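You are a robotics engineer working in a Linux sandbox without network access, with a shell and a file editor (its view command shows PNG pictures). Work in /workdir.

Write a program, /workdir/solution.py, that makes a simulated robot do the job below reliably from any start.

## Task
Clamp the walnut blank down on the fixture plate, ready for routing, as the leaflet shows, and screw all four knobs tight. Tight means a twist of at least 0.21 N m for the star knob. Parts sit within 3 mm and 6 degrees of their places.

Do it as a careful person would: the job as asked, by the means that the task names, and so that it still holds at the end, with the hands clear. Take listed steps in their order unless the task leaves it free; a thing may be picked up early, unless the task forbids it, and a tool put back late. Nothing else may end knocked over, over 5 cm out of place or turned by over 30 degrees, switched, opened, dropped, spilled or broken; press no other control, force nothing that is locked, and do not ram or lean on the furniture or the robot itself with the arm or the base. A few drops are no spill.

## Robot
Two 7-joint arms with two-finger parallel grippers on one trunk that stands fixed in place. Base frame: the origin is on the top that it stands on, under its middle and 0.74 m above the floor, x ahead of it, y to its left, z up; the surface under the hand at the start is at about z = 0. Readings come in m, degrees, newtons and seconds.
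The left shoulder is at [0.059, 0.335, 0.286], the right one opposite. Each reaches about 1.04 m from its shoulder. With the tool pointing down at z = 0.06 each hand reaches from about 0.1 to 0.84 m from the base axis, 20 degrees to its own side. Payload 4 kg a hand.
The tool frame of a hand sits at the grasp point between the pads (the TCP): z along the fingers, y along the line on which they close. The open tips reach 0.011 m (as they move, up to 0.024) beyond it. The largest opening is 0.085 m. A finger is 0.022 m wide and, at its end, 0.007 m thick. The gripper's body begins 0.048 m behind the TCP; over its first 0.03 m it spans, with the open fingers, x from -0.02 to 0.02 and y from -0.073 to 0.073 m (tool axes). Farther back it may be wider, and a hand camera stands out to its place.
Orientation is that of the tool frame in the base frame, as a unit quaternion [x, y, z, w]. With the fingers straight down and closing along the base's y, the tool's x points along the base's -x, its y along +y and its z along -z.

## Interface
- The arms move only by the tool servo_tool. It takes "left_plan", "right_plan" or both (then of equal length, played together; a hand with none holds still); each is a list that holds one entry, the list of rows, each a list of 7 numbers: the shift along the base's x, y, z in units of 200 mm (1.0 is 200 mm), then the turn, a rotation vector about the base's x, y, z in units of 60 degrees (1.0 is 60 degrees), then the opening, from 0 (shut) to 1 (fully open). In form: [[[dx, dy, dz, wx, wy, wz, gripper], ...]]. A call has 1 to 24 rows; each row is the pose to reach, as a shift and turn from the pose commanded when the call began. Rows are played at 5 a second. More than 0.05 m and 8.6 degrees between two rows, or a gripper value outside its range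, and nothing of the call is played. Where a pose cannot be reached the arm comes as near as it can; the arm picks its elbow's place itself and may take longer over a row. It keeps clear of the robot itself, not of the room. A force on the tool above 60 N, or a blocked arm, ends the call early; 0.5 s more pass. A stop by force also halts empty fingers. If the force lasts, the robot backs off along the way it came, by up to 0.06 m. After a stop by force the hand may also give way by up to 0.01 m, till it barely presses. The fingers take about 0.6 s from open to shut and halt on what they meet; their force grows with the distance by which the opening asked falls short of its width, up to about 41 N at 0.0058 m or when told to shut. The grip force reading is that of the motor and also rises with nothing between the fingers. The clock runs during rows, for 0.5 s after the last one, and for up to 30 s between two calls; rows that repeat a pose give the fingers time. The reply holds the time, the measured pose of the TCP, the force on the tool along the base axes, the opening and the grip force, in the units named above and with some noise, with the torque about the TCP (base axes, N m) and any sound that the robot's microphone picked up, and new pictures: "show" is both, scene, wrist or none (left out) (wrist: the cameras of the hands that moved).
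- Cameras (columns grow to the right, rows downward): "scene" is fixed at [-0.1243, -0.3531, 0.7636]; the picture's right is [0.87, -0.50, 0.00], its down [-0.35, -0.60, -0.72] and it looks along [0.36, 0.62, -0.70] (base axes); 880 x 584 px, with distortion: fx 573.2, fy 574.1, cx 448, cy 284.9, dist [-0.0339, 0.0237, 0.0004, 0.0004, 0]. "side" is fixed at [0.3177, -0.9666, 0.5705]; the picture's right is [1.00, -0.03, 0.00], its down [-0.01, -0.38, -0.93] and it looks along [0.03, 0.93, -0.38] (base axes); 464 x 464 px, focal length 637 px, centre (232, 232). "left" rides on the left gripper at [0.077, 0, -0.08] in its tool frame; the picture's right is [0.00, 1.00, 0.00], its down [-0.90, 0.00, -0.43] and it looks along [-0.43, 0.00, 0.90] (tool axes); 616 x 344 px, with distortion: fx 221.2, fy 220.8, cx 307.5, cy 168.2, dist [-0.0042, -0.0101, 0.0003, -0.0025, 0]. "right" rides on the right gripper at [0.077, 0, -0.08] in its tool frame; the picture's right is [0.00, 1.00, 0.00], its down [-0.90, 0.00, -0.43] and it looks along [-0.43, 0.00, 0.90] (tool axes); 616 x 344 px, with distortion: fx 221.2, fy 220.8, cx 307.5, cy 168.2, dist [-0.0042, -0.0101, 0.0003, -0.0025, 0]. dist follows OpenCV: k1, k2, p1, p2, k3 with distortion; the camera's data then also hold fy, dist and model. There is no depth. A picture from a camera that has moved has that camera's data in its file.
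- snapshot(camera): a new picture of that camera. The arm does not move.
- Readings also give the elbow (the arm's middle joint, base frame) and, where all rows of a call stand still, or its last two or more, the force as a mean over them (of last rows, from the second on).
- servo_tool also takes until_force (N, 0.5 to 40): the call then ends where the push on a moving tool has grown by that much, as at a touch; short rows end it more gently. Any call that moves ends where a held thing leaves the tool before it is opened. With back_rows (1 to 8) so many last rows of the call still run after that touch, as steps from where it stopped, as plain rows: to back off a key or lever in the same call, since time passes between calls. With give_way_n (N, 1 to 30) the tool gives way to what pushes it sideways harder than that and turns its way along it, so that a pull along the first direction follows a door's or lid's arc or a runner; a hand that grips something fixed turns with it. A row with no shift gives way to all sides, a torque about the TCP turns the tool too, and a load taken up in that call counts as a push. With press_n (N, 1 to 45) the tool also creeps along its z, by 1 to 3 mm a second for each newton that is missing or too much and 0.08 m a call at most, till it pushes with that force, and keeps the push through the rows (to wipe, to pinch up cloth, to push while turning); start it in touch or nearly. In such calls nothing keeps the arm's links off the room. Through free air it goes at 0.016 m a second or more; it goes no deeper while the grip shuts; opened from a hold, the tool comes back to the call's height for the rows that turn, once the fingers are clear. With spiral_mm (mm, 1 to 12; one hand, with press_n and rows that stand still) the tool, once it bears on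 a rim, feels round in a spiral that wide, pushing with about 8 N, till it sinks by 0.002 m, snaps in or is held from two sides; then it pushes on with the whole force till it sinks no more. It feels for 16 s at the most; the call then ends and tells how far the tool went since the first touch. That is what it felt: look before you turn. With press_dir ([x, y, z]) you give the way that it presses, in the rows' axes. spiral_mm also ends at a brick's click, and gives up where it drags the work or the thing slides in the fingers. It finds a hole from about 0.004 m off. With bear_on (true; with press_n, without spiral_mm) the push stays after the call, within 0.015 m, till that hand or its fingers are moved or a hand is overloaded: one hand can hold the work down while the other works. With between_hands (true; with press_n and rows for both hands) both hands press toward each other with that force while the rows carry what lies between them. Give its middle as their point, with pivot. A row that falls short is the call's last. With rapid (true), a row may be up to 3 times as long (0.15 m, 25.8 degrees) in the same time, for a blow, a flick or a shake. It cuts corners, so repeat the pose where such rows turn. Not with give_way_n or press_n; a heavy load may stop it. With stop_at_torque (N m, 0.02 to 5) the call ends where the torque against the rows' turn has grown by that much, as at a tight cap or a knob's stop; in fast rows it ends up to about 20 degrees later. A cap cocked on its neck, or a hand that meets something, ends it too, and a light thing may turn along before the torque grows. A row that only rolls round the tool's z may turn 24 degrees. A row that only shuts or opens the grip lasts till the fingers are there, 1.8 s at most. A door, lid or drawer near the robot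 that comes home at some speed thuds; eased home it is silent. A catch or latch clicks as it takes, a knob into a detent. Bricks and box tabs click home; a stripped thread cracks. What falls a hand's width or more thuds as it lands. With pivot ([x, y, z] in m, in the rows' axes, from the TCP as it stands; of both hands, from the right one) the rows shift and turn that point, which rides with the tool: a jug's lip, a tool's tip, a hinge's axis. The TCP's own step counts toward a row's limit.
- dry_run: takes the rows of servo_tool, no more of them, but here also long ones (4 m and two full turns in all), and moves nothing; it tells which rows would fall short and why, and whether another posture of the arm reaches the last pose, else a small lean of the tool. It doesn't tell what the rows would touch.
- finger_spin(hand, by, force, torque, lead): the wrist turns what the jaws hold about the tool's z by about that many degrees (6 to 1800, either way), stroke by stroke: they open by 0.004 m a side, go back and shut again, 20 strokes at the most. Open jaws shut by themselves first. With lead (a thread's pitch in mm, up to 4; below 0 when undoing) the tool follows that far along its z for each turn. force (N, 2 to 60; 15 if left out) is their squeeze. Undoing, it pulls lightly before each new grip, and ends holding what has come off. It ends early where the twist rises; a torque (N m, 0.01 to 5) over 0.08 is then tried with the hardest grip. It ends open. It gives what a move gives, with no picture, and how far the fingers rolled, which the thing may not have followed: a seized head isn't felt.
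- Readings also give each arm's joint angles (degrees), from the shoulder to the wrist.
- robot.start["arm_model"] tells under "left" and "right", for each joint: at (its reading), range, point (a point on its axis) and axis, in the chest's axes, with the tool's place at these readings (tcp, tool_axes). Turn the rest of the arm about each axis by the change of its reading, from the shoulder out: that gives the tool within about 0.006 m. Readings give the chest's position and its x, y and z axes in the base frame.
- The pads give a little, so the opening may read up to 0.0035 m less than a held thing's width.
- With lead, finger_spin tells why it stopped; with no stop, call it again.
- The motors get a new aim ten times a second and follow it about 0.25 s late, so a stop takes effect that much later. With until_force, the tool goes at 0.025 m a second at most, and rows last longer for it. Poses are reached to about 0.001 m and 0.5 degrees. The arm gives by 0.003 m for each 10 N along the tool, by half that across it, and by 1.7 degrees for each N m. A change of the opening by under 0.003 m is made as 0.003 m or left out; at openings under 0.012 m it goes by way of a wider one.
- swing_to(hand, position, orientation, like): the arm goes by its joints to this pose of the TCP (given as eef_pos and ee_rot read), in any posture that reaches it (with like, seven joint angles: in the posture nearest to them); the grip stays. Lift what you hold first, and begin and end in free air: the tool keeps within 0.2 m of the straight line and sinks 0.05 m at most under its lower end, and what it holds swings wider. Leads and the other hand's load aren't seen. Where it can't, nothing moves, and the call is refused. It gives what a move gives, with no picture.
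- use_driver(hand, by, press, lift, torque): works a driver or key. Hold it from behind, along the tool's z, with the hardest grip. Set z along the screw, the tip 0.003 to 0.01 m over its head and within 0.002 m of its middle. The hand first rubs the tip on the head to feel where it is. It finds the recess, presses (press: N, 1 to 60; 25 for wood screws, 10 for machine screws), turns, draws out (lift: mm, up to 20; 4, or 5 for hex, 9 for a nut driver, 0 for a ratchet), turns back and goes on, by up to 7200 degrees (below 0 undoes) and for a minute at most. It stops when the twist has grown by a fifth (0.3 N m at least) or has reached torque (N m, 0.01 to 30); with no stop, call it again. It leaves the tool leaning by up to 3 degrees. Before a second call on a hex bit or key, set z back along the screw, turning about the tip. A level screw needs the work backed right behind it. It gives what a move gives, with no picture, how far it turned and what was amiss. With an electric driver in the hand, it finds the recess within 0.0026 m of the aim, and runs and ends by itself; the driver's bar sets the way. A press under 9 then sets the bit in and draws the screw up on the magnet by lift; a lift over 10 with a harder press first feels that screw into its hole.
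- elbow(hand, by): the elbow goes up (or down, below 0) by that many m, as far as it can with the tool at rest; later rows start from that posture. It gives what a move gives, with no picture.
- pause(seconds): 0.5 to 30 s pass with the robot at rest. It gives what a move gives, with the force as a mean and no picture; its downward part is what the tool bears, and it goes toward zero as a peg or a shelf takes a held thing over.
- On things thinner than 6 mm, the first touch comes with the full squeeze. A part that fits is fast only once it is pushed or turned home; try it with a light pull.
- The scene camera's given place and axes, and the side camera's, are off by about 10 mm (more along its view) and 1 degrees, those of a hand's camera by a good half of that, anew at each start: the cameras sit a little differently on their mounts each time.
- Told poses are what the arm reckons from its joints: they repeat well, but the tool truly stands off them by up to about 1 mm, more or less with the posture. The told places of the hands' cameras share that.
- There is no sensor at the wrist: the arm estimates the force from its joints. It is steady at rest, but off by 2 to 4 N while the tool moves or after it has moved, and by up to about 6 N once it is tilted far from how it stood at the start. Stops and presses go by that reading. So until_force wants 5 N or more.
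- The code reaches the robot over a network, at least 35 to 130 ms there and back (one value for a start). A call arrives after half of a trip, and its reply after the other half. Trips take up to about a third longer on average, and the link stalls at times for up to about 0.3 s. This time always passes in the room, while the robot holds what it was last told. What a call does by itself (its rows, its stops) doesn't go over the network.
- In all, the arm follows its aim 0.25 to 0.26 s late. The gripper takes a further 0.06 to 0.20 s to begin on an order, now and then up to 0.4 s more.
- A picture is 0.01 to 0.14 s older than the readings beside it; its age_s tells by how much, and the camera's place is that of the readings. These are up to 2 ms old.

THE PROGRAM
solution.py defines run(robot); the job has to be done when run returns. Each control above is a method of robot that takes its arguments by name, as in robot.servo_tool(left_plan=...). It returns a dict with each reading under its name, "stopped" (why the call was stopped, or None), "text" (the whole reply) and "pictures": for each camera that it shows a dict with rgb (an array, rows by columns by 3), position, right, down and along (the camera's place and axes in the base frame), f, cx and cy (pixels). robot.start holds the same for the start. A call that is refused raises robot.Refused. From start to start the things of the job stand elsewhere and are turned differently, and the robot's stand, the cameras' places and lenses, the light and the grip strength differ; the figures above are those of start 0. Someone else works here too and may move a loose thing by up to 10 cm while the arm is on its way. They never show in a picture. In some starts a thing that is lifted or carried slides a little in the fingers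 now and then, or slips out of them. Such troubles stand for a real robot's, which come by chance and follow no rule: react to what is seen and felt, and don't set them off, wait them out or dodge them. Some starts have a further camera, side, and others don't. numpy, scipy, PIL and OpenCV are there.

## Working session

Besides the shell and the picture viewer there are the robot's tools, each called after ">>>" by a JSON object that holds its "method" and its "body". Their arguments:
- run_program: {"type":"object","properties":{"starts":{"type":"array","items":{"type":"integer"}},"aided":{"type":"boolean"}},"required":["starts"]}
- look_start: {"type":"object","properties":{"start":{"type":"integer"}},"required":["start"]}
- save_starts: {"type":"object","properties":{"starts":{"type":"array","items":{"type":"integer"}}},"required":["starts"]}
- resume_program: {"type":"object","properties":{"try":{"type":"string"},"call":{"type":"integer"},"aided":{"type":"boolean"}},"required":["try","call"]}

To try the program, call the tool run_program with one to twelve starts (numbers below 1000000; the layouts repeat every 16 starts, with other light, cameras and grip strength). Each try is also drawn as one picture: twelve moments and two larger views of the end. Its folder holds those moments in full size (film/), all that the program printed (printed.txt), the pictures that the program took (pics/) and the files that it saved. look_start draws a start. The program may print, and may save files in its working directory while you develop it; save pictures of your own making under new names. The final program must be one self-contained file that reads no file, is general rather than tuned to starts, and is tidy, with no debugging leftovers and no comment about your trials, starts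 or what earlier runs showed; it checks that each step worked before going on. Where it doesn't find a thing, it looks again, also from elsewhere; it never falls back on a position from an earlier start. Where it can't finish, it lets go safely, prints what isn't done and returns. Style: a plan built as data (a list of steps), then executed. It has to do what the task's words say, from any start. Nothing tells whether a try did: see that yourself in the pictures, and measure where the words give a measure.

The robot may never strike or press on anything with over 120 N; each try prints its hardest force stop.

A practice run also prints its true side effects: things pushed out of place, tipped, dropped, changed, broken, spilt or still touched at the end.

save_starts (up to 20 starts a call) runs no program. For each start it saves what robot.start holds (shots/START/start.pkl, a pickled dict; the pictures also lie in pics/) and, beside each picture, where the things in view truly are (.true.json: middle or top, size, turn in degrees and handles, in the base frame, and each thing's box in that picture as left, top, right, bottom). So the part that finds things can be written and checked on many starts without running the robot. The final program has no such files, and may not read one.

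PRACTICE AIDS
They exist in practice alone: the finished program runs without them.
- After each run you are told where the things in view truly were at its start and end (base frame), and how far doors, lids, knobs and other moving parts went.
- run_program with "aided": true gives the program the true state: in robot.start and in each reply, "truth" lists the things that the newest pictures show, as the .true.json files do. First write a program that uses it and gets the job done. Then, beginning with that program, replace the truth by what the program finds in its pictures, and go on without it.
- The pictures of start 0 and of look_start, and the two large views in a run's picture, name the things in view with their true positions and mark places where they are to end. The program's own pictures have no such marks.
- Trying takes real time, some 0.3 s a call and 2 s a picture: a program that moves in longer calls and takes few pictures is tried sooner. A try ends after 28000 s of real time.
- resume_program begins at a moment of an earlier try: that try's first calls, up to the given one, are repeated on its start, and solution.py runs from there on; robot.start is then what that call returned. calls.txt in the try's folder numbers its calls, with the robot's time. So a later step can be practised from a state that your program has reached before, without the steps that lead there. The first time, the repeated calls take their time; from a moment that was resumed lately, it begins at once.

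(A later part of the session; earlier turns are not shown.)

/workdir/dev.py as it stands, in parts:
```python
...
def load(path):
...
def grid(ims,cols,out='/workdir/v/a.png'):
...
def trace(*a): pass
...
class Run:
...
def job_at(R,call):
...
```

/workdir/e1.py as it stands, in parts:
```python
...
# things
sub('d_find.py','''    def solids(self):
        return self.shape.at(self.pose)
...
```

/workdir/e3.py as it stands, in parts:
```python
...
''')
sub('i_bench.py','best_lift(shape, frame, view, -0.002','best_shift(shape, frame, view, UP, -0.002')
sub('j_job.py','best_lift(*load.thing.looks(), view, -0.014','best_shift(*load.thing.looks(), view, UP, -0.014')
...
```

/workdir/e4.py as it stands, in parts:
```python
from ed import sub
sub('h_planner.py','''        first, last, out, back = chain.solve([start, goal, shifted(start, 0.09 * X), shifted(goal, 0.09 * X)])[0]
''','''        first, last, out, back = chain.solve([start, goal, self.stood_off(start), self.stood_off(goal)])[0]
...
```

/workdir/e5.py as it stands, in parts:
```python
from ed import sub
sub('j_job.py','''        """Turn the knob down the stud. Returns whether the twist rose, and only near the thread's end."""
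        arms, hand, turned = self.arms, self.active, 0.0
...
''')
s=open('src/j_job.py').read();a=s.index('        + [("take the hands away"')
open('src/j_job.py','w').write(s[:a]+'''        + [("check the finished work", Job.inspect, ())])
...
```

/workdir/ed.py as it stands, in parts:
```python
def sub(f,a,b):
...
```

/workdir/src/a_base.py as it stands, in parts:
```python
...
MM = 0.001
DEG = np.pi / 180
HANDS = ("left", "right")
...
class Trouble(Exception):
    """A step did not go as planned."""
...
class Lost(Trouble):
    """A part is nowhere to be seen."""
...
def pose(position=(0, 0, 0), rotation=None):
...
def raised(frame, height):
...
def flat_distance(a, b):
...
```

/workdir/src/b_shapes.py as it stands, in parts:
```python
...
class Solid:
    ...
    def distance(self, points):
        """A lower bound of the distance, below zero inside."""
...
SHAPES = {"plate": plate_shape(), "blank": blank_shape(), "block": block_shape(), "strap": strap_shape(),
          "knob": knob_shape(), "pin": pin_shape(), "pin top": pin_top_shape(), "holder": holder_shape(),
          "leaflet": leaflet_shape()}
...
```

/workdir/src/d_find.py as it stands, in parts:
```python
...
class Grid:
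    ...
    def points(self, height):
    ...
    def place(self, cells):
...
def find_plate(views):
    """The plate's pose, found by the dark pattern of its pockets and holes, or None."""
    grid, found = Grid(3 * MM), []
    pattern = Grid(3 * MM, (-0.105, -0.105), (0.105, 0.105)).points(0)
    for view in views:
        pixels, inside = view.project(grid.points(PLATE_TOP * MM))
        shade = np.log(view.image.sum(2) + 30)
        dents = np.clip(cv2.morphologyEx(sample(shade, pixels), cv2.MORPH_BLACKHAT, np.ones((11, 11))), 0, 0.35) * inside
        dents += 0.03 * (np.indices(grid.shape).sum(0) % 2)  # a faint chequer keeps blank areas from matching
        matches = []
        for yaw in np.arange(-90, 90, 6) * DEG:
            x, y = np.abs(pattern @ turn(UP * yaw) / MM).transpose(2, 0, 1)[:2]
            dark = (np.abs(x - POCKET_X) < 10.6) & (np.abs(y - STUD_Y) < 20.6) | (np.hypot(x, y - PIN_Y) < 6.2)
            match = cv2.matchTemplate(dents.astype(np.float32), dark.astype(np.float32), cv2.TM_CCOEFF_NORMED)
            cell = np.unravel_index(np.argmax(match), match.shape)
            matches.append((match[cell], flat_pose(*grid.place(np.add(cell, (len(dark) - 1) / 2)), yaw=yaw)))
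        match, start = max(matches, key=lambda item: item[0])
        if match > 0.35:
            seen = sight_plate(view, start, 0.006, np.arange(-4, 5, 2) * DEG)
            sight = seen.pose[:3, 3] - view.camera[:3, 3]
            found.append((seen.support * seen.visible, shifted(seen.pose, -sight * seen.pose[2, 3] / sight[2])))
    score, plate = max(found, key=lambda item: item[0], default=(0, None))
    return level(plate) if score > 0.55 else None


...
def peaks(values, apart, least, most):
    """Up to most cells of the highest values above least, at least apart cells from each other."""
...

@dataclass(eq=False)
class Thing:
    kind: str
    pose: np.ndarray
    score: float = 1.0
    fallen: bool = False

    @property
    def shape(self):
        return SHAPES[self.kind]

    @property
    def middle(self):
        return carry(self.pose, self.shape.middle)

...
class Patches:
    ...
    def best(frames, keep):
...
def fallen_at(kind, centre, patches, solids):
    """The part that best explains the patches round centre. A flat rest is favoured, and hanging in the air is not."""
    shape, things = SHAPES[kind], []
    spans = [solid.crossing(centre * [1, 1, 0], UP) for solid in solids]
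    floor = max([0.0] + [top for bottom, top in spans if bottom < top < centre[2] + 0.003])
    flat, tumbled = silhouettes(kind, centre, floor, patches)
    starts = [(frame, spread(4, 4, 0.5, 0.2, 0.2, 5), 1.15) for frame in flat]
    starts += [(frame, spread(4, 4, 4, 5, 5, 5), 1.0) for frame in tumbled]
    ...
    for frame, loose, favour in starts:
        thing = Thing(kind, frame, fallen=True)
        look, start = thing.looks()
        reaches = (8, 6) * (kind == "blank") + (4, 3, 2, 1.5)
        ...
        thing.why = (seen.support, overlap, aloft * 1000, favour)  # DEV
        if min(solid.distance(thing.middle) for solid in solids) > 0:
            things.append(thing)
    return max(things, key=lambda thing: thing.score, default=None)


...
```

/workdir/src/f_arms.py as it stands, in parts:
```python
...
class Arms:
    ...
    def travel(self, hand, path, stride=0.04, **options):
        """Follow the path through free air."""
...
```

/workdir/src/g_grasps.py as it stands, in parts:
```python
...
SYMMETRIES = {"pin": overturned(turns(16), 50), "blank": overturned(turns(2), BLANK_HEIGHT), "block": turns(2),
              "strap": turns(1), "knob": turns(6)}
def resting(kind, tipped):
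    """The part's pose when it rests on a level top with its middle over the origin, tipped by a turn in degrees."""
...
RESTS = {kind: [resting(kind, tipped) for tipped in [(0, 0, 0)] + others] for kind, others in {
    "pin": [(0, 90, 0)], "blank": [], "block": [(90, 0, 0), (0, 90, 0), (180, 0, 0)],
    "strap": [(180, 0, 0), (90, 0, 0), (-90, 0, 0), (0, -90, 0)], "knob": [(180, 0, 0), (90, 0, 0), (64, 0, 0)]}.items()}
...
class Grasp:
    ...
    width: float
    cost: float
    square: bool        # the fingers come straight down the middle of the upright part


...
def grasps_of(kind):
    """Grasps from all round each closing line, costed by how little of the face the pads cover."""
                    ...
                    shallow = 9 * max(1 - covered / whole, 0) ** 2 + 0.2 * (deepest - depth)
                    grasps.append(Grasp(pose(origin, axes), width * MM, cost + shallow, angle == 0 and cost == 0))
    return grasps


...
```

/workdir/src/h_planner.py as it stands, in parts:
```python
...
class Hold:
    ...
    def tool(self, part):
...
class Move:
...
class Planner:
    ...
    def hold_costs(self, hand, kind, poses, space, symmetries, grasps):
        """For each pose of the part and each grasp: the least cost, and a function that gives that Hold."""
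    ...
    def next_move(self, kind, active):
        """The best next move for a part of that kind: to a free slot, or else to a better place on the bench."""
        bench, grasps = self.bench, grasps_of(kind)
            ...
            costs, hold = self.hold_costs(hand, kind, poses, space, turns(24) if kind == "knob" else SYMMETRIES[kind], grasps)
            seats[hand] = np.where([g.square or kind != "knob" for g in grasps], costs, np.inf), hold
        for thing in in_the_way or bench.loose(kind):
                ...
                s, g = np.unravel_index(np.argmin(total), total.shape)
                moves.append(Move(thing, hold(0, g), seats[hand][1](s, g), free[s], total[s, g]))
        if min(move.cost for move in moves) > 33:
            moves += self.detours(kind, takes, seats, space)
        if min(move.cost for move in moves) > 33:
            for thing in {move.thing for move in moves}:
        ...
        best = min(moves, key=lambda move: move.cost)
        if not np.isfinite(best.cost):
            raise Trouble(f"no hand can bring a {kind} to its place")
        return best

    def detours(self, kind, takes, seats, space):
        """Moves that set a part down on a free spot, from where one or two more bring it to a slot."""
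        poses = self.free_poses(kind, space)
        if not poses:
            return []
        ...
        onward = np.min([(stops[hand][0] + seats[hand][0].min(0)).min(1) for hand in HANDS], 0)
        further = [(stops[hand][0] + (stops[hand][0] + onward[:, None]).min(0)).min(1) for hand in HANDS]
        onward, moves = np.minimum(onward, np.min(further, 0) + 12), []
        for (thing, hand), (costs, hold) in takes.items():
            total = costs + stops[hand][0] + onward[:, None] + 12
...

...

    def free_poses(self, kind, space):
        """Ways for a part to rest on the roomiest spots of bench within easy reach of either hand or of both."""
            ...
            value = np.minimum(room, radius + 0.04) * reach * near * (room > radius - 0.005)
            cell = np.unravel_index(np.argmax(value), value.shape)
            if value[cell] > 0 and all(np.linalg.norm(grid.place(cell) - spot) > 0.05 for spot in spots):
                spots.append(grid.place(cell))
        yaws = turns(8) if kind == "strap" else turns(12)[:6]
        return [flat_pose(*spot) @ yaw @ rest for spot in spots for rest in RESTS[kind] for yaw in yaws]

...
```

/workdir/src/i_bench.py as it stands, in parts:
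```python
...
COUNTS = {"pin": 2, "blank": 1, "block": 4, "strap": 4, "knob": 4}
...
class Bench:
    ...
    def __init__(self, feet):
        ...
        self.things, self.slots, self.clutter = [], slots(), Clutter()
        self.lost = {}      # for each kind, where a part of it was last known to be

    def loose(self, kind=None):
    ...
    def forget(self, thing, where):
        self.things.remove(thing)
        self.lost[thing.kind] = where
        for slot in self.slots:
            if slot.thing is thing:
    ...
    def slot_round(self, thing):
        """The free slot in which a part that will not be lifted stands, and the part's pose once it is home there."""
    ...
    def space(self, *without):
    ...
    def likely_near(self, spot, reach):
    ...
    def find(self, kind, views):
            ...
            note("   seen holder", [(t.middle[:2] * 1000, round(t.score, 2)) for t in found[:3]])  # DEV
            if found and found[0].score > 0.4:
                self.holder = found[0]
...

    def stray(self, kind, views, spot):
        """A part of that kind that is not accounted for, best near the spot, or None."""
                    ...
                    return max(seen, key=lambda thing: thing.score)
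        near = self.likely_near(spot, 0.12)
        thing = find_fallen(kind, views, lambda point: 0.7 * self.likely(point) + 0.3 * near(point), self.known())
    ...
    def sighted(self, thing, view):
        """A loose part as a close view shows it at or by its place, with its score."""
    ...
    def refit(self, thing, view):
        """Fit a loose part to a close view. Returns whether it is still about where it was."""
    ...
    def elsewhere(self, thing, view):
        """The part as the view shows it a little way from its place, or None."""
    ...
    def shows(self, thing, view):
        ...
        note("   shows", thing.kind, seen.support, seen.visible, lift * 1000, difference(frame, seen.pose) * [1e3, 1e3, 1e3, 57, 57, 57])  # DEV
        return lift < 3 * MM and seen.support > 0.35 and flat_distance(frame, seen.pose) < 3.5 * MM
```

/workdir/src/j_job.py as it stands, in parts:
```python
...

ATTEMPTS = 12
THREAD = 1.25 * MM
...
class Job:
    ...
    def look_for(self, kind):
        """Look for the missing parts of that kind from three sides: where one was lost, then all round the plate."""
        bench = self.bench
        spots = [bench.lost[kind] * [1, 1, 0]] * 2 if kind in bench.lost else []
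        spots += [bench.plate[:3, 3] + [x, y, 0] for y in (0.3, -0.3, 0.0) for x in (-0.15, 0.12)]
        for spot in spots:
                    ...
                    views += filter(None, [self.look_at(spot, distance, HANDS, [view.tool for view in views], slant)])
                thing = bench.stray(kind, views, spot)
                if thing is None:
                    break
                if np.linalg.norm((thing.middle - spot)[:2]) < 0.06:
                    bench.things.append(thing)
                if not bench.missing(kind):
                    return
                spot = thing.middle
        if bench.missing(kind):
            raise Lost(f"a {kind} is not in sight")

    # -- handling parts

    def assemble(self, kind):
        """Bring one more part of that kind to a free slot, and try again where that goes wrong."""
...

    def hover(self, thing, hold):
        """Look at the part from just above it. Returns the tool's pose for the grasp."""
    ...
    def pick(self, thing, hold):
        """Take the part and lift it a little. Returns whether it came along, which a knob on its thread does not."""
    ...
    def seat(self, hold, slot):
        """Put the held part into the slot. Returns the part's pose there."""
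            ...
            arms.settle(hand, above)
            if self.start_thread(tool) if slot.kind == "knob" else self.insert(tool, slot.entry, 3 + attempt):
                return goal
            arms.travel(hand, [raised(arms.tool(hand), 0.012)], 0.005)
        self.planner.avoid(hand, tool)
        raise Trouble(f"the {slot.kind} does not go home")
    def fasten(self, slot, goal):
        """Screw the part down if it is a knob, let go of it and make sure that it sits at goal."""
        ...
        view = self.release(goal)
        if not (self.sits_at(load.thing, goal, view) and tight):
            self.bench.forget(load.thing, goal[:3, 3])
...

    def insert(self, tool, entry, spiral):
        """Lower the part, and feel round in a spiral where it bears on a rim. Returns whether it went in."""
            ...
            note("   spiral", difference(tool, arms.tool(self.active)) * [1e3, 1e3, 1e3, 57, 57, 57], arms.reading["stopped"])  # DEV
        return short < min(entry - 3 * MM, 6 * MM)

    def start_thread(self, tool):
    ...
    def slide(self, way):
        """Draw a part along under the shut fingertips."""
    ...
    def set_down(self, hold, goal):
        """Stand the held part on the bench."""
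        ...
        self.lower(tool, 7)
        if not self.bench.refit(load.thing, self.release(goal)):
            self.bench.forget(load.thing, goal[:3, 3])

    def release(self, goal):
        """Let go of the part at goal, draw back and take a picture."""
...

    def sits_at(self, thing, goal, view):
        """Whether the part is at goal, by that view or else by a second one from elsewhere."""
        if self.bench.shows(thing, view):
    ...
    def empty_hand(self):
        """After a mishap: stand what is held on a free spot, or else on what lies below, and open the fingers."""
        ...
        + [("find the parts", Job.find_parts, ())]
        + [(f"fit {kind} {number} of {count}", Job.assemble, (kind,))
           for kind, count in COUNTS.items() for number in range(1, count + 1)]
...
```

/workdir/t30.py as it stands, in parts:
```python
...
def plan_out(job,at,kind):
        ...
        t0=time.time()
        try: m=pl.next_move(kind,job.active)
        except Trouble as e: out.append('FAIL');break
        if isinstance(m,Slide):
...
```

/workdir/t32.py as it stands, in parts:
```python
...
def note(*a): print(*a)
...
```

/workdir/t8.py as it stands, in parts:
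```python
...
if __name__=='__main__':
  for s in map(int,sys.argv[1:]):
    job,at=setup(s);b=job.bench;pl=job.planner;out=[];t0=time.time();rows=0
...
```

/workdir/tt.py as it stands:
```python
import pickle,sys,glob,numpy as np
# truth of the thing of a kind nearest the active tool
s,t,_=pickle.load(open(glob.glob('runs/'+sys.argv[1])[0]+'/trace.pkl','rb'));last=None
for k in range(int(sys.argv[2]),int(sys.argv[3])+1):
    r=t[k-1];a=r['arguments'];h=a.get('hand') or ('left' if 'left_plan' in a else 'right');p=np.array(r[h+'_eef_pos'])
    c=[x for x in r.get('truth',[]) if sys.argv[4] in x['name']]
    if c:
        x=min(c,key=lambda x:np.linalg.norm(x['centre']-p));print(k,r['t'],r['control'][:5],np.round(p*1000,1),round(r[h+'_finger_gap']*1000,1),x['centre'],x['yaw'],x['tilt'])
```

```bash
cd /workdir && cat > t36.py <<'E'
from dev import *
for name,k in (('024_start146',465),('024_start151',402),('024_start149',655)):
    R=Run(name);job=job_at(R,k);b,pl=job.bench,job.planner
    tr={tuple(t['centre']):t.get('tilt') for r in R.trace[-150:] for t in r.get('truth',[]) if t['name']=='star knob'};print(name,tr)
    for th in b.loose('knob'):
        print(th.middle*1e3,np.degrees(np.arccos(th.pose[2,2])),th.pose[2,:3])
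        for h in HANDS:
            c,hold=pl.hold_costs(h,'knob',[th.pose],b.space(th),SYMMETRIES['knob'],grasps_of('knob'));print('  ',h,np.sort(c[0])[:5],np.isfinite(c).sum())
E
python3 t36.py; grep -h "stray" runs/024_start1{46,51}/notes.txt | grep knob | sed 's/np.float64//g; s/np.float32//g; s/array//g'
```

```text
024_start146 {(0.166, -0.17, 0.014): 0, (0.123, -0.232, 0.014): 0, (0.167, -0.114, 0.014): 0, (0.152, -0.354, 0.014): 0, (0.167, -0.17, 0.014): 0, (0.166, -0.17, 0.032): 0, (0.358, 0.177, 0.033): 0, (0.357, 0.176, 0.023): 0, (0.357, 0.177, 0.014): 0, (0.167, -0.115, 0.032): 0, (0.189, -0.109, 0.111): 33, (0.106, -0.079, 0.014): 180, (0.357, 0.178, 0.014): 0, (0.358, 0.178, 0.032): 0, (0.272, 0.014, 0.091): 1, (0.271, 0.015, 0.08): 0, (0.273, 0.014, 0.081): 0, (0.273, 0.014, 0.08): 0, (0.272, 0.015, 0.08): 0, (0.272, 0.015, 0.074): 0, (0.272, 0.015, 0.071): 0, (0.272, 0.015, 0.069): 0, (0.272, 0.015, 0.068): 0, (0.123, -0.233, 0.014): 0, (0.123, -0.233, 0.031): 0, (0.357, 0.172, 0.054): 0, (0.356, 0.178, 0.034): 0, (0.357, 0.177, 0.023): 0, (0.357, 0.176, 0.014): 0, (0.357, 0.177, 0.031): 0, (0.368, 0.015, 0.091): 0, (0.369, 0.015, 0.08): 0, (0.368, 0.015, 0.074): 0, (0.368, 0.015, 0.071): 0, (0.368, 0.015, 0.069): 0, (0.368, 0.015, 0.068): 0, (0.153, -0.354, 0.032): 0, (0.44, -0.012, 0.091): 3, (0.357, 0.177, 0.033): 0, (0.368, -0.075, 0.091): 0, (0.368, -0.076, 0.081): 0, (0.369, -0.075, 0.08): 0, (0.368, -0.075, 0.08): 0, (0.369, -0.075, 0.081): 0, (0.368, -0.075, 0.074): 0, (0.368, -0.075, 0.071): 0, (0.368, -0.075, 0.069): 0, (0.368, -0.075, 0.068): 0}
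[105.63 -79.09  14.26] 179.948628613507 [ 0. -0. -1.]
   left [1.59 1.93 2.06 2.64 2.94] 64
   right [6.6  7.33 7.34 8.04 8.1 ] 42
024_start151 {(0.286, -0.092, 0.014): 0, (0.372, -0.23, 0.014): 0, (0.233, -0.151, 0.014): 0, (0.104, -0.178, 0.014): 0, (0.233, -0.151, 0.032): 0, (0.241, -0.116, 0.065): 31, (0.288, -0.091, 0.014): 0, (0.286, -0.153, 0.014): 180, (0.287, -0.091, 0.014): 1, (0.287, -0.091, 0.032): 1, (0.289, -0.063, 0.098): 31, (0.293, -0.141, 0.014): 180, (0.283, -0.177, 0.014): 180, (0.103, -0.178, 0.014): 0, (0.103, -0.179, 0.032): 0, (0.368, 0.025, 0.091): 0, (0.368, 0.025, 0.079): 0, (0.368, 0.025, 0.074): 0, (0.368, 0.025, 0.071): 0, (0.368, 0.025, 0.069): 0, (0.368, 0.025, 0.068): 0, (0.372, -0.23, 0.032): 0, (0.368, 0.115, 0.09): 1, (0.368, 0.114, 0.079): 0, (0.369, 0.115, 0.08): 0, (0.368, 0.115, 0.079): 0, (0.367, 0.115, 0.08): 0, (0.368, 0.115, 0.074): 0, (0.368, 0.115, 0.071): 0, (0.368, 0.115, 0.069): 0, (0.368, 0.115, 0.068): 0}
[ 285.9  -153.71   13.31] 179.94420890998455 [ 0. -0. -1.]
   left [7.38 7.72 8.2  8.51 8.54] 36
   right [10.69 11.   11.71 11.9  12.6 ] 17
[ 282.53 -177.59   13.4 ] 179.9284757646607 [ 0.  0. -1.]
   left [7.32 7.78 8.14 8.6  9.29] 40
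   right [ 9.67 10.47 11.59 11.62 11.88] 13
024_start149 {(0.128, -0.084, 0.014): 0, (0.368, 0.015, 0.071): 0, (0.272, 0.015, 0.07): 0, (0.272, -0.075, 0.074): 0, (0.127, -0.084, 0.032): 0, (0.368, -0.076, 0.091): 1, (0.368, -0.076, 0.08): 1, (0.368, -0.077, 0.077): 2, (0.369, -0.079, 0.077): 1, (0.367, -0.076, 0.09): 1, (0.367, -0.076, 0.101): 1, (0.367, -0.076, 0.091): 0, (0.368, -0.076, 0.077): 1, (0.369, -0.077, 0.077): 1, (0.368, -0.075, 0.089): 0, (0.367, -0.075, 0.101): 1, (0.368, -0.077, 0.091): 0, (0.367, -0.075, 0.089): 1, (0.127, -0.085, 0.033): 1, (0.127, -0.085, 0.024): 1, (0.127, -0.085, 0.014): 1, (0.128, -0.085, 0.014): 1, (0.128, -0.085, 0.031): 1, (0.367, -0.077, 0.091): 1, (0.367, -0.075, 0.08): 1, (0.368, -0.077, 0.08): 1, (0.367, -0.076, 0.081): 1, (0.367, -0.075, 0.088): 1, (0.368, -0.076, 0.09): 1, (0.368, -0.075, 0.079): 1, (0.368, -0.077, 0.081): 1, (0.368, -0.075, 0.08): 1, (0.368, -0.076, 0.081): 1, (0.368, -0.076, 0.079): 1, (0.368, -0.074, 0.101): 0, (0.128, -0.084, 0.032): 1, (0.367, -0.076, 0.08): 0, (0.369, -0.076, 0.08): 1, (0.369, -0.075, 0.077): 1, (0.369, -0.076, 0.081): 1, (0.369, -0.076, 0.077): 1, (0.37, -0.078, 0.077): 1, (0.368, -0.076, 0.088): 1, (0.368, -0.076, 0.1): 1, (0.368, -0.075, 0.077): 1, (0.368, -0.075, 0.088): 1, (0.367, -0.075, 0.1): 1, (0.127, -0.084, 0.033): 1, (0.128, -0.085, 0.024): 1, (0.127, -0.085, 0.031): 1, (0.367, -0.076, 0.092): 0, (0.367, -0.076, 0.089): 1, (0.4, -0.029, 0.039): 90, (0.401, -0.029, 0.055): 90, (0.402, -0.029, 0.039): 90, (0.401, -0.028, 0.039): 90, (0.454, 0.002, 0.016): 171, (0.455, 0.003, 0.014): 180}
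[187.2  -14.18  13.39] 179.89607555248543 [ 0. -0. -1.]
   left [6.97 7.69 7.87 8.04 8.15] 54
   right [6.62 7.53 7.81 8.52 8.55] 30
#365    stray ('knob', ([105.85, -79.24,  14.43]), (0.62), 'tilt 180')
#370    stray ('knob', ([105.63, -79.09,  14.26]), (0.61), 'tilt 180')
#341    stray ('knob', ([ 286.32, -153.01,   13.33]), (0.37), 'tilt 180')
#344    stray ('knob', ([ 285.9 , -153.71,   13.31]), (0.51), 'tilt 180')
#358    stray ('knob', ([ 283.71, -177.68,   13.64]), (0.37), 'tilt 180')
#361    stray ('knob', ([ 282.53, -177.59,   13.4 ]), (0.57), 'tilt 180')
```

```bash
cd /workdir && cat > t37.py <<'E'
from dev import *
R=Run('024_start146');job=job_at(R,465);b,pl=job.bench,job.planner
th=b.loose('knob')[0];G=grasps_of('knob');kind='knob';space=b.space()
poses=pl.free_poses(kind,space);print(len(poses),{tuple((p@pose(SHAPES[kind].middle))[:2,3].round(2)) for p in poses})
ang=lambda g:round(np.degrees(np.arctan2(np.hypot(*g.tool[:2,2]),-g.tool[2,2])),1)
for h in HANDS:
    c,hold=pl.hold_costs(h,'knob',[th.pose],b.space(th),SYMMETRIES['knob'],G)
    print(h,'take',sorted({(G[g].width,ang(G[g])) for g in np.flatnonzero(np.isfinite(c[0]))}))
    s,_=pl.hold_costs(h,kind,poses,space,SYMMETRIES[kind],G)
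    s=s.reshape(-1,4,6,len(G)).min((0,2))
    for r in range(4):
        D={}
        for g in np.flatnonzero(np.isfinite(s[r])): k=(round(G[g].width*1e3),float(ang(G[g])));D[k]=round(min(D.get(k,999),float(s[r,g])))
        print('  rest',r,sorted(D.items()))
E
python3 t37.py | sed 's/np.float64//g'
```

```text
24 {((0.36), (0.18))}
left take [(0.03, (135.0)), (0.03, (142.5)), (0.03, (150.0)), (0.03, (165.0)), (0.03, (180.0)), (0.033, (135.0)), (0.033, (142.5)), (0.033, (150.0)), (0.033, (165.0)), (0.033, (180.0))]
  rest 0 [((30, 0.0), 3), ((30, 15.0), 1), ((30, 30.0), 3), ((30, 37.5), 3), ((30, 45.0), 4), ((30, 52.5), 8), ((33, 0.0), 6), ((33, 15.0), 4), ((33, 30.0), 6), ((33, 37.5), 6), ((33, 45.0), 7), ((33, 52.5), 11)]
  rest 1 [((30, 127.5), 12), ((30, 135.0), 10), ((30, 142.5), 6), ((30, 150.0), 4), ((30, 165.0), 2), ((30, 180.0), 4), ((33, 135.0), 13), ((33, 142.5), 9), ((33, 150.0), 7), ((33, 165.0), 5), ((33, 180.0), 7)]
  rest 2 [((33, 37.5), 11), ((33, 45.0), 8), ((33, 52.5), 6), ((33, 60.0), 7), ((33, 75.0), 5), ((33, 90.0), 7), ((33, 105.0), 7), ((33, 120.0), 8), ((33, 127.5), 8), ((33, 135.0), 10)]
  rest 3 [((30, 15.0), 9), ((30, 30.0), 7), ((30, 37.5), 6), ((30, 45.0), 6), ((30, 52.5), 4), ((33, 15.0), 10), ((33, 30.0), 6), ((33, 37.5), 5), ((33, 45.0), 5), ((33, 52.5), 4), ((33, 60.0), 6), ((33, 75.0), 7), ((33, 90.0), 7), ((33, 105.0), 8)]
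right take [(0.03, (135.0)), (0.03, (142.5)), (0.03, (150.0)), (0.03, (165.0)), (0.033, (142.5)), (0.033, (150.0)), (0.033, (165.0))]
  rest 0 [((30, 0.0), 0), ((30, 15.0), 1), ((30, 30.0), 3), ((30, 37.5), 4), ((30, 45.0), 5), ((30, 52.5), 5), ((33, 0.0), 3), ((33, 15.0), 4), ((33, 30.0), 6), ((33, 37.5), 7), ((33, 45.0), 8), ((33, 52.5), 8)]
  rest 1 [((30, 127.5), 9), ((30, 135.0), 8), ((30, 142.5), 6), ((30, 150.0), 4), ((30, 165.0), 2), ((30, 180.0), 0), ((33, 135.0), 11), ((33, 142.5), 9), ((33, 150.0), 7), ((33, 165.0), 5), ((33, 180.0), 3)]
  rest 2 [((33, 45.0), 13), ((33, 52.5), 7), ((33, 60.0), 6), ((33, 75.0), 5), ((33, 90.0), 3), ((33, 105.0), 4), ((33, 120.0), 6), ((33, 127.5), 7), ((33, 135.0), 9), ((33, 142.5), 11)]
  rest 3 [((30, 15.0), 14), ((30, 30.0), 8), ((30, 37.5), 6), ((30, 45.0), 5), ((30, 52.5), 4), ((33, 30.0), 7), ((33, 37.5), 6), ((33, 45.0), 5), ((33, 52.5), 4), ((33, 60.0), 4), ((33, 75.0), 4), ((33, 90.0), 6), ((33, 105.0), 8)]
```

```bash
cd /workdir && python3 notes.py 024_start146 41 135 | grep -v "settle\|straighten\|candidate" | sed 's/np.float64//g; s/np.float32//g; s/array//g' | cut -c1-150 | head -70; python3 tt.py 024_start146 70 90 "locating pin" | cut -c1-150 | head -30
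```

```text
== 024_start146
#41 DROP pin [219.03 209.77 111.53]
#41 TROUBLE the part slipped out of the fingers (on purpose)
#44 stray ('pin', ([247.96, 232.17, 1.02]), (0.35), 'tilt 85')
#44 move pin right [209.77 285.47 29.01] -> [0. 84. 10.] cost 0.1 lean [0] 12.0 22.0
#46 refit pin 0.74 [-0.49 -0.49 -0.] 0.0
#49 at grasp [-0.6 0.29 0.5 -0.07 -0.11 -0.19]
#50 gap 11.9 12.0
#52 slide pin 0.0
#52 aim 0.75 [-0.17 -0.08 0.33]
#55 down [-0.59 -0.46 0.26 -0.21 -0.32 -0.01] None
#57 shows pin 0.51 1.0 0.0 [-0.68 -0.49 0.02 -0. 0. 0.]
#57 STEP fit pin 2 of 2 197.0
#57 move pin right [247.96 232.17 1.02] -> [377.35 346.5 6.] cost 40.9 lean [10] 12.0 22.0
#59 refit pin 0.71 [2.48 -1.5 0.] -0.5
#62 at grasp [-0.65 0.43 -0.26 0.06 0.21 -0.07]
#63 gap 11.9 12.0
#66 slide pin 0.0
#68 down [-0.72 -0.2 1.45 -0.01 -0.1 0.08] None
#70 refit pin 0.46 [-2.21 4.97 0.] -171.2
#70 move pin right [396.79 363.97 6.] -> [0. -84. 10.] cost 17.1 lean [37] 12.0 22.0
#71 refit pin 0.45 [-0.68 -0.45 0.] -2.7
#74 at grasp [-0.76 -0.49 0.2 -0.15 0.08 -0.13]
#75 gap 11.3 12.0
#78 slide pin -0.5
#78 aim 0.84 [-0.18 -0.26 -0.32]
#81 call servo_tool the held thing left the tool
#81 TROUBLE the part slipped out of the fingers
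#85 in slot [0.84, 0.77, 0.95] [10.7, 9.9, 7.4] [313.5 -105.79 37.91]
#85 stray ('pin', ([316.69, -107.4 , 38.88]), (0.49), 'tilt 0')
#85 move pin left [316.69 -107.4 38.88] -> [0. -84. 10.] cost 2.1 lean [0] 12.0 22.0
#89 refit pin 0.83 [0.36 2.14 -0.01] 0.0
#92 at grasp [-0.28 0.26 0.26 -0. 0. -0.09]
#93 gap 11.6 12.0
#95 slide pin 0.5
#95 aim 0.87 [-0.5 0.22 0.17]
#100 down [0.6 0.05 -11.86 -0. -0.07 0.15] touched
#101 spiral [-1.31 2.83 -11.17 -0.13 0.56 1.22] None
#103 slide pin 0.0
#103 in hand 0.64 [-1.86 3.1 -0.09 -0.27 -0.11 0.]
#103 aim 0.86 [-0.76 0.14 -0.01]
#108 down [0.54 0.77 -11.69 -0.1 -0.12 -0.11] touched
#109 spiral [0.35 1.77 -10.99 0.25 0.19 -0.27] None
#111 slide pin -4.0
#111 in hand 0.61 [-0.11 -0.03 -0.09 -0.5 -0.21 0.01]
#111 aim 0.87 [-0.72 -0.17 0.11]
#113 down [-0.2 0.34 -6.93 0.06 0.04 -0.12] touched
#114 spiral [-3.17 -5.01 -6.79 -0.07 0.26 -0.12] None
#115 TROUBLE the pin does not go home
#116 slide pin -0.5
#118 down [-0.52 -0.26 1.06 -0.23 0.38 0.25] None
#120 refit pin 0.89 [4.29 -5.34 -0.] 0.0
#120 move pin left [395.29 -250.34 25.] -> [0. -84. 10.] cost 0.1 lean [0] 12.0 22.0
#121 refit pin 0.8 [0.79 -0.16 -0.01] 0.0
#124 at grasp [-0.13 -0.79 0.68 -0.26 0.01 0.26]
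#125 gap 11.6 12.0
#127 slide pin 0.0
#127 aim 0.88 [-0.67 -0.24 0.04]
#132 down [-0.26 0.16 -0.18 0.11 -0.36 0.11] None
#134 shows pin 0.5 1.0 0.0 [0.02 0.66 0.02 -0.01 -0. -0.]
#134 STEP fit blank 1 of 1 412.2
#134 move blank right [327.73 152.03 9.5] -> [0. 0. 24.] cost 4.3 lean [0] 56.0 66.0
70 240.9 servo [380.  348.4  85.3] 22.3 [0.396, 0.364, 0.006] 120.0 90
71 244.2 servo [369.6 346.1  92.9] 22.3 [0.396, 0.364, 0.006] 120.0 90
72 244.2 dry_r [369.6 346.1  92.9] 22.3 [0.396, 0.364, 0.006] 120.0 90
73 245.3 servo [370.4 347.1  78.1] 22.3 [0.396, 0.364, 0.006] 120.0 90
74 248.3 servo [368.5 346.9  27.2] 22.3 [0.396, 0.364, 0.006] 120.0 90
75 249.6 servo [368.9 346.8  27.7] 11.3 [0.396, 0.365, 0.006] 124.0 90
76 251.0 servo [368.8 346.2  45.7] 11.3 [0.396, 0.364, 0.024] 124.0 90
77 256.6 servo [392.3 -95.8 111.7] 11.3 [0.396, -0.104, 0.073] 59.0 43
78 259.4 servo [ 328.4 -134.6   96.7] 11.3 [0.321, -0.114, 0.064] 0.0 2
79 260.7 servo [ 327.5 -134.    85.9] 11.3 [0.32, -0.114, 0.053] 0.0 2
80 261.7 servo [ 328.4 -134.8   85.8] 11.3 [0.321, -0.115, 0.053] -1.0 2
81 263.2 servo [ 329.2 -134.4   74.8] 0.0 [0.318, -0.11, 0.042] 11.0 14
82 267.9 servo [ 329.  -134.1  147.3] 84.7 [0.318, -0.11, 0.042] 11.0 12
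83 272.0 servo [393.8 -84.3 114.2] 84.7 [0.318, -0.11, 0.042] 11.0 12
84 278.0 servo [ 404.5 -101.9  113.7] 84.7 [0.318, -0.11, 0.042] 11.0 12
85 279.3 servo [ 404.9 -104.3  113.3] 84.7 [0.318, -0.11, 0.042] 11.0 12
86 288.4 servo [ 222.2 -584.3  304.2] 84.7 [0.318, -0.11, 0.042] 11.0 12
87 289.8 servo [ 156.1 -592.7  329.9] 84.7 [0.318, -0.11, 0.042] 11.0 12
88 291.4 servo [240.  545.1 329.9] 22.0 [0.32, 0.054, 0.035] -113.0 0
89 297.0 servo [ 316.4 -108.2  133.8] 22.0 [0.318, -0.11, 0.042] 11.0 12
90 297.0 dry_r [ 316.4 -108.2  133.8] 22.0 [0.318, -0.11, 0.042] 11.0 12
```

```bash
cd /workdir && python3 - <<'E'
from ed import sub
# grasps fit for seating
sub('g_grasps.py',"    square: bool        # the fingers come straight down the middle of the upright part\n","    seating: bool       # it is firm and square enough for putting the part in its slot\n")
sub('g_grasps.py','''                    grasps.append(Grasp(pose(origin, axes), width * MM, cost + shallow, angle == 0 and cost == 0))
''','''                    seating = {"knob": angle == 0 and cost == 0, "pin": np.cos(angle * DEG) > 0.85}.get(kind, True)
                    grasps.append(Grasp(pose(origin, axes), width * MM, cost + shallow, seating))
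''')
sub('h_planner.py','''np.where([g.square or kind != "knob" for g in grasps], costs, np.inf), hold''','''np.where([grasp.seating for grasp in grasps], costs, np.inf), hold''')
sub('h_planner.py','''                moves.append(Move(thing, hold(0, g), seats[hand][1](s, g), free[s], total[s, g]))
        if min(move.cost for move in moves) > 33:
            moves += self.detours(kind, takes, seats, space)
''','''                moves.append(Move(thing, hold(0, g), seats[hand][1](s, g), free[s], np.inf if thing.leaning else total[s, g]))
        for spots, too_dear in ((1, 33), (3, 90)):
            if min(move.cost for move in moves) > too_dear:
                moves += self.detours(kind, takes, seats, space, spots)
''')
sub('h_planner.py','''    def detours(self, kind, takes, seats, space):
        """Moves that set a part down on a free spot, from where one or two more bring it to a slot."""
        poses = self.free_poses(kind, space)
''','''    def detours(self, kind, takes, seats, space, spots):
        """Moves that set a part down on a free spot, from where a few more bring it to a slot."""
        poses, moves = self.free_poses(kind, space, spots), []
''')
sub('h_planner.py','''        further = [(stops[hand][0] + (stops[hand][0] + onward[:, None]).min(0)).min(1) for hand in HANDS]
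        onward, moves = np.minimum(onward, np.min(further, 0) + 12), []
''','''        for _ in range(2):
            further = [(stops[hand][0] + (stops[hand][0] + onward[:, None]).min(0)).min(1) for hand in HANDS]
            onward = np.minimum(onward, np.min(further, 0) + 12)
''')
sub('h_planner.py','''    def free_poses(self, kind, space):''','''    def free_poses(self, kind, space, count=1):''')
sub('h_planner.py','''            cell = np.unravel_index(np.argmax(value), value.shape)
            if value[cell] > 0 and all(np.linalg.norm(grid.place(cell) - spot) > 0.05 for spot in spots):
                spots.append(grid.place(cell))
''','''            for cell in peaks(value.astype(np.float32), 0.12 / grid.pitch, 0.0, count):
                if all(np.linalg.norm(grid.place(cell) - spot) > 0.05 for spot in spots):
                    spots.append(grid.place(cell))
''')
sub('h_planner.py',"for rest in RESTS[kind] for yaw in yaws]","for rest in RESTS[kind] + TOPPLING.get(kind, []) for yaw in yaws]")
sub('g_grasps.py','''

@dataclass(eq=False)
class Grasp:''','''TOPPLING = {"knob": [resting("knob", (98, 0, 0))]}      # let go like this, it falls into one of its rests


@dataclass(eq=False)
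class Grasp:''')
# leaning things
sub('d_find.py','''    fallen: bool = False
''','''    fallen: bool = False    # it may lie any way up
    leaning: bool = False   # its tilt is known only roughly
''')
sub('d_find.py','''        thing = Thing(kind, frame, fallen=True)
''','''        thing = Thing(kind, frame, fallen=True, leaning=favour == 1 or kind == "pin")
''')
sub('d_find.py','''        if min(solid.distance(thing.middle) for solid in solids) > 0:
''','''        thing.pose = raised(thing.pose, max(-points[:, 2].min(), 0))
        if min(solid.distance(thing.middle) for solid in solids) > 0:
''')
sub('i_bench.py',"found[0].score > 0.4:","found[0].score > 0.22:")
sub('i_bench.py',"        self.lost = {}      # for each kind, where a part of it was last known to be","        self.lost = {kind: [] for kind in COUNTS}       # where the missing parts were last known to be")
sub('i_bench.py',"        self.lost[thing.kind] = where\n","        self.lost[thing.kind].append(where * [1, 1, 0])\n")
s=open('src/i_bench.py').read()
i=s.index('    def stray(self');j=s.index('        near = self.likely_near(spot, 0.12)')
s=s[:i]+'''    def find_in_slot(self, kind, views, spot):
        """Add a part that stands in a free slot by the spot; as seated if it is home and needs no screwing down."""
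        for slot in self.slots:
            home = self.plate @ slot.pose
            if slot.kind == kind and slot.thing is None and np.linalg.norm((home[:3, 3] - spot)[:2]) < 0.03 and views:
                tries = [[self.sighted(Thing(kind, raised(home, lift)), view) for view in views] for lift in (0, 0.003, 0.006)]
                seen = max(tries, key=lambda things: sum(thing.score for thing in things))
                note("   in slot", [round(t.score, 2) for t in seen], [round(flat_distance(t.pose, home) * 1000, 1) for t in seen], seen[0].middle * 1000)  # DEV
                good = [thing for thing in seen if thing.score > 0.45 and flat_distance(thing.pose, home) < 2.5 * MM]
                if len(good) > 1:
                    self.things.append(max(good, key=lambda thing: thing.score))
                    slot.thing = self.things[-1] if seen is tries[0] and kind != "knob" else None
                    return True
        return False

    def stray(self, kind, views, spot):
        """A part of that kind that is not accounted for, best near the spot, or None."""
'''+s[j:]
open('src/i_bench.py','w').write(s)
sub('i_bench.py',"        return lift < 3 * MM and seen.support > 0.35 and","        least = 0.42 if thing.kind in (\"pin\", \"knob\") else 0.5\n        return lift < 3 * MM and seen.support > least and")
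sub('j_job.py','''        spots = [bench.lost[kind] * [1, 1, 0]] * 2 if kind in bench.lost else []
''','''        spots, bench.lost[kind] = bench.lost[kind] * 2, []
''')
sub('j_job.py','''                thing = bench.stray(kind, views, spot)
                if thing is None:
                    break
                if np.linalg.norm((thing.middle - spot)[:2]) < 0.06:
                    bench.things.append(thing)
                if not bench.missing(kind):
                    return
                spot = thing.middle
        if bench.missing(kind):
            raise Lost(f"a {kind} is not in sight")
''','''                thing = None if bench.find_in_slot(kind, views, spot) else bench.stray(kind, views, spot)
                if thing and np.linalg.norm((thing.middle - spot)[:2]) < 0.06:
                    bench.things.append(thing)
                if not bench.missing(kind):
                    return
                if thing is None:
                    break
                spot = thing.middle
        raise Lost(f"a {kind} is not in sight")
''')
s=open('src/j_job.py').read()
i=s.index('    def assemble(self');j=s.index('    def hover(self')
s=s[:i]+'''    def assemble(self, kind, number):
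        """Move parts of that kind until so many are seated, and try again where that goes wrong."""
        bench = self.bench
        for attempts_left in range(ATTEMPTS, -1, -1):
            for missing in filter(bench.missing, COUNTS):
                self.look_for(missing)
            if COUNTS[kind] - len(bench.loose(kind)) >= number:
                return
            try:
                if attempts_left:
                    self.advance(kind)
            except Trouble as trouble:
                note(" TROUBLE", trouble)  # DEV
                print(f"Trying again: {trouble}.")
                self.empty_hand()
        raise Trouble(f"a {kind} would not go to its place")

    def advance(self, kind):
        """Make the best next move for a part of that kind. Where there is none, have them looked at afresh."""
        move = self.planner.next_move(kind, self.active)
        if move is None:
            for thing in self.bench.loose(kind):
                self.bench.forget(thing, thing.middle)
            raise Trouble(f"no hand can bring a {kind} to its place")
        if isinstance(move, Slide):
            note(" move slide", kind, move.hand, move.thing.middle * 1000, move.shift * 1000, move.cost, move.tool[:3, 2])  # DEV
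            return self.slide(move)
        note(" move", move.thing.kind, move.take.hand, move.thing.middle * 1000, "->", (move.goal.pose if isinstance(move.goal, Slot) else move.goal)[:3, 3] * 1000, "cost %.1f" % move.cost, "lean", [round(np.degrees(np.arccos(-t[2, 2]))) for t in [move.take.tool(move.thing.pose)]], move.take.grasp.width * 1000, move.take.opening * 1000, "" if isinstance(move.goal, Slot) else "to tilt %.0f" % np.degrees(np.arccos(np.clip(move.goal[2, 2], -1, 1))))  # DEV
        if not self.pick(move.thing, move.take):
            return self.fasten(*self.bench.slot_round(move.thing))
        if isinstance(move.goal, Slot):
            return self.fasten(move.goal, self.seat(move.leave, move.goal))
        return self.set_down(move.leave, move.goal)

'''+s[j:]
open('src/j_job.py','w').write(s)
sub('j_job.py',"Job.assemble, (kind,))","Job.assemble, (kind, number))")
sub('j_job.py',"ATTEMPTS = 12","ATTEMPTS = 16       # moves for one part, counting those that only turn it over")
sub('h_planner.py','''        if not np.isfinite(best.cost):
            raise Trouble(f"no hand can bring a {kind} to its place")
        return best
''','''        return best if np.isfinite(best.cost) else None
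''')
sub('h_planner.py',"to a free slot, or else to a better place on the bench.\"\"\"","to a free slot, else to a better place, else None.\"\"\"")
sub('j_job.py','''        return short < min(entry - 3 * MM, 6 * MM)
''','''        return abs(short) < 3.5 * MM and flat_distance(arms.tool(self.active), tool) < 7 * MM
''')
sub('j_job.py',"    def insert(self, tool, entry, spiral):","    def insert(self, tool, spiral):")
sub('j_job.py',"self.insert(tool, slot.entry, 3 + attempt)","self.insert(tool, 3 + attempt)")
sub('j_job.py','''            arms.travel(hand, [raised(arms.tool(hand), 0.012)], 0.005)
        self.planner.avoid''','''            arms.travel(hand, [raised(arms.tool(hand), 0.012 + max(tool[2, 3] - arms.tool(hand)[2, 3], 0))], 0.005)
        self.planner.avoid''')
sub('j_job.py','''        if not self.bench.refit(load.thing, self.release(goal)):
            self.bench.forget(load.thing, goal[:3, 3])
''','''        view, load.thing.leaning = self.release(goal), False
        if not (at_rest(load.thing) and self.bench.refit(load.thing, view)):
            self.bench.forget(load.thing, goal[:3, 3])
''')
sub('g_grasps.py','''

@dataclass(eq=False)
class Grasp:''','''

def at_rest(thing):
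    return any(np.allclose(rest[2], thing.pose[2], atol=0.02) for rest in RESTS[thing.kind])


@dataclass(eq=False)
class Grasp:''')
sub('j_job.py','''        """Whether the part is at goal, by that view or else by a second one from elsewhere."""''','''        """Whether the part is in its place, by that view or else by a second one from elsewhere."""''')
sub('j_job.py',"def sits_at(self, thing, goal, view):","def sits(self, thing, view):")
sub('j_job.py',"self.sits_at(load.thing, goal, view)","self.sits(load.thing, view)")
E
sed -i "s/try: m=pl.next_move(kind,job.active)/m=pl.next_move(kind,job.active)/; s/        except Trouble as e: out.append('FAIL');break/        if m is None: out.append('FAIL');break/" t30.py
cat > t38.py <<'E'
from t8 import *
import t8
src=open('t30.py').read();exec(src[:src.index('for s in map')])
for name,k in (('024_start146',465),('024_start151',402),('024_start149',655))[int(sys.argv[1])::2]:
    R=Run(name);job=job_at(R,k);print(name,plan_out(job,None,'knob'),flush=True)
E
(OMP_NUM_THREADS=1 python3 t38.py 0 > v/o1.txt 2>&1 & OMP_NUM_THREADS=1 python3 t38.py 1 > v/o2.txt 2>&1; wait); cat v/o1.txt v/o2.txt
```

```text
024_start146 ['L73 38°>44° w33 tilt98 13s', 'L40 46°>53° w33 tilt0 25s', 'L1 0°>0° w30 SEAT 4s']
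024_start149 ['R80 45°>37° w33 tilt98 18s', 'L38 46°>53° w33 tilt0 26s', 'L1 0°>0° w30 SEAT 4s']
024_start151 ['L77 30°>52° w33 tilt98 24s', 'L32 53°>45° w33 tilt0 28s', 'L2 0°>0° w30 SEAT 7s']
```

```bash
cd /workdir; ls; wc -l src/*.py; cat build.py; cat all8.sh; cat mkprobe.py
```

```text
all8.sh
build.py
cal.pkl
dev.py
e1.py
e2.py
e3.py
e4.py
e5.py
ed.py
ev.pkl
geo0.py
geo1.py
geo2.py
geo3.py
mkprobe.py
mkresume.py
mont.py
notes.py
p_drop.py
p_inject.py
p_knob.py
p_short.py
p_torque.py
p_touch.py
pics
runs
shots
solution.py
src
start0
t1.py
t10.py
t11.py
t12.py
t13.py
t14.py
t15.py
t16.py
t17.py
t18.py
t19.py
t2.py
t20.py
t21.py
t22.py
t23.py
t24.py
t25.py
t26.py
t27.py
t28.py
t29.py
t3.py
t30.py
t31.py
t32.py
t33.py
t34.py
t35.py
t36.py
t37.py
t38.py
t4.py
t5.py
t6.py
t7.py
t8.py
t9.py
tr.py
tt.py
v
vv.py
x1.pkl
x2.pkl
   177 src/a_base.py
   234 src/b_shapes.py
   237 src/c_vision.py
   325 src/d_find.py
   123 src/e_room.py
   118 src/f_arms.py
   133 src/g_grasps.py
   320 src/h_planner.py
   175 src/i_bench.py
   450 src/j_job.py
    50 src/z_dev.py
  2342 total
import glob,sys
dev='final' not in sys.argv
s=''.join(open(f).read() for f in sorted(glob.glob('/workdir/src/[a-y]_*.py')))
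if dev: s+=open('/workdir/src/z_dev.py').read()
else: s=''.join(l for l in s.splitlines(True) if not l.rstrip().endswith('# DEV'))
compile(s,'solution.py','exec');open('/workdir/solution.py','w').write(s);print(len(s.splitlines()),'lines')
(OMP_NUM_THREADS=1 python3 t8.py 0 1 2 3 4 5 6 7 > v/o1.txt 2>&1 & OMP_NUM_THREADS=1 python3 t8.py 8 9 10 11 12 13 14 15 > v/o2.txt 2>&1; wait); cat v/o1.txt v/o2.txt | sed 's/v[0-9]* //g'
import glob,sys
s=''.join(open(f).read() for f in sorted(glob.glob('/workdir/src/[a-y]_*.py')))
s+=open(sys.argv[1]).read()
s+=open('/workdir/src/z_dev.py').read()
compile(s,'solution.py','exec');open('/workdir/solution.py','w').write(s)
```

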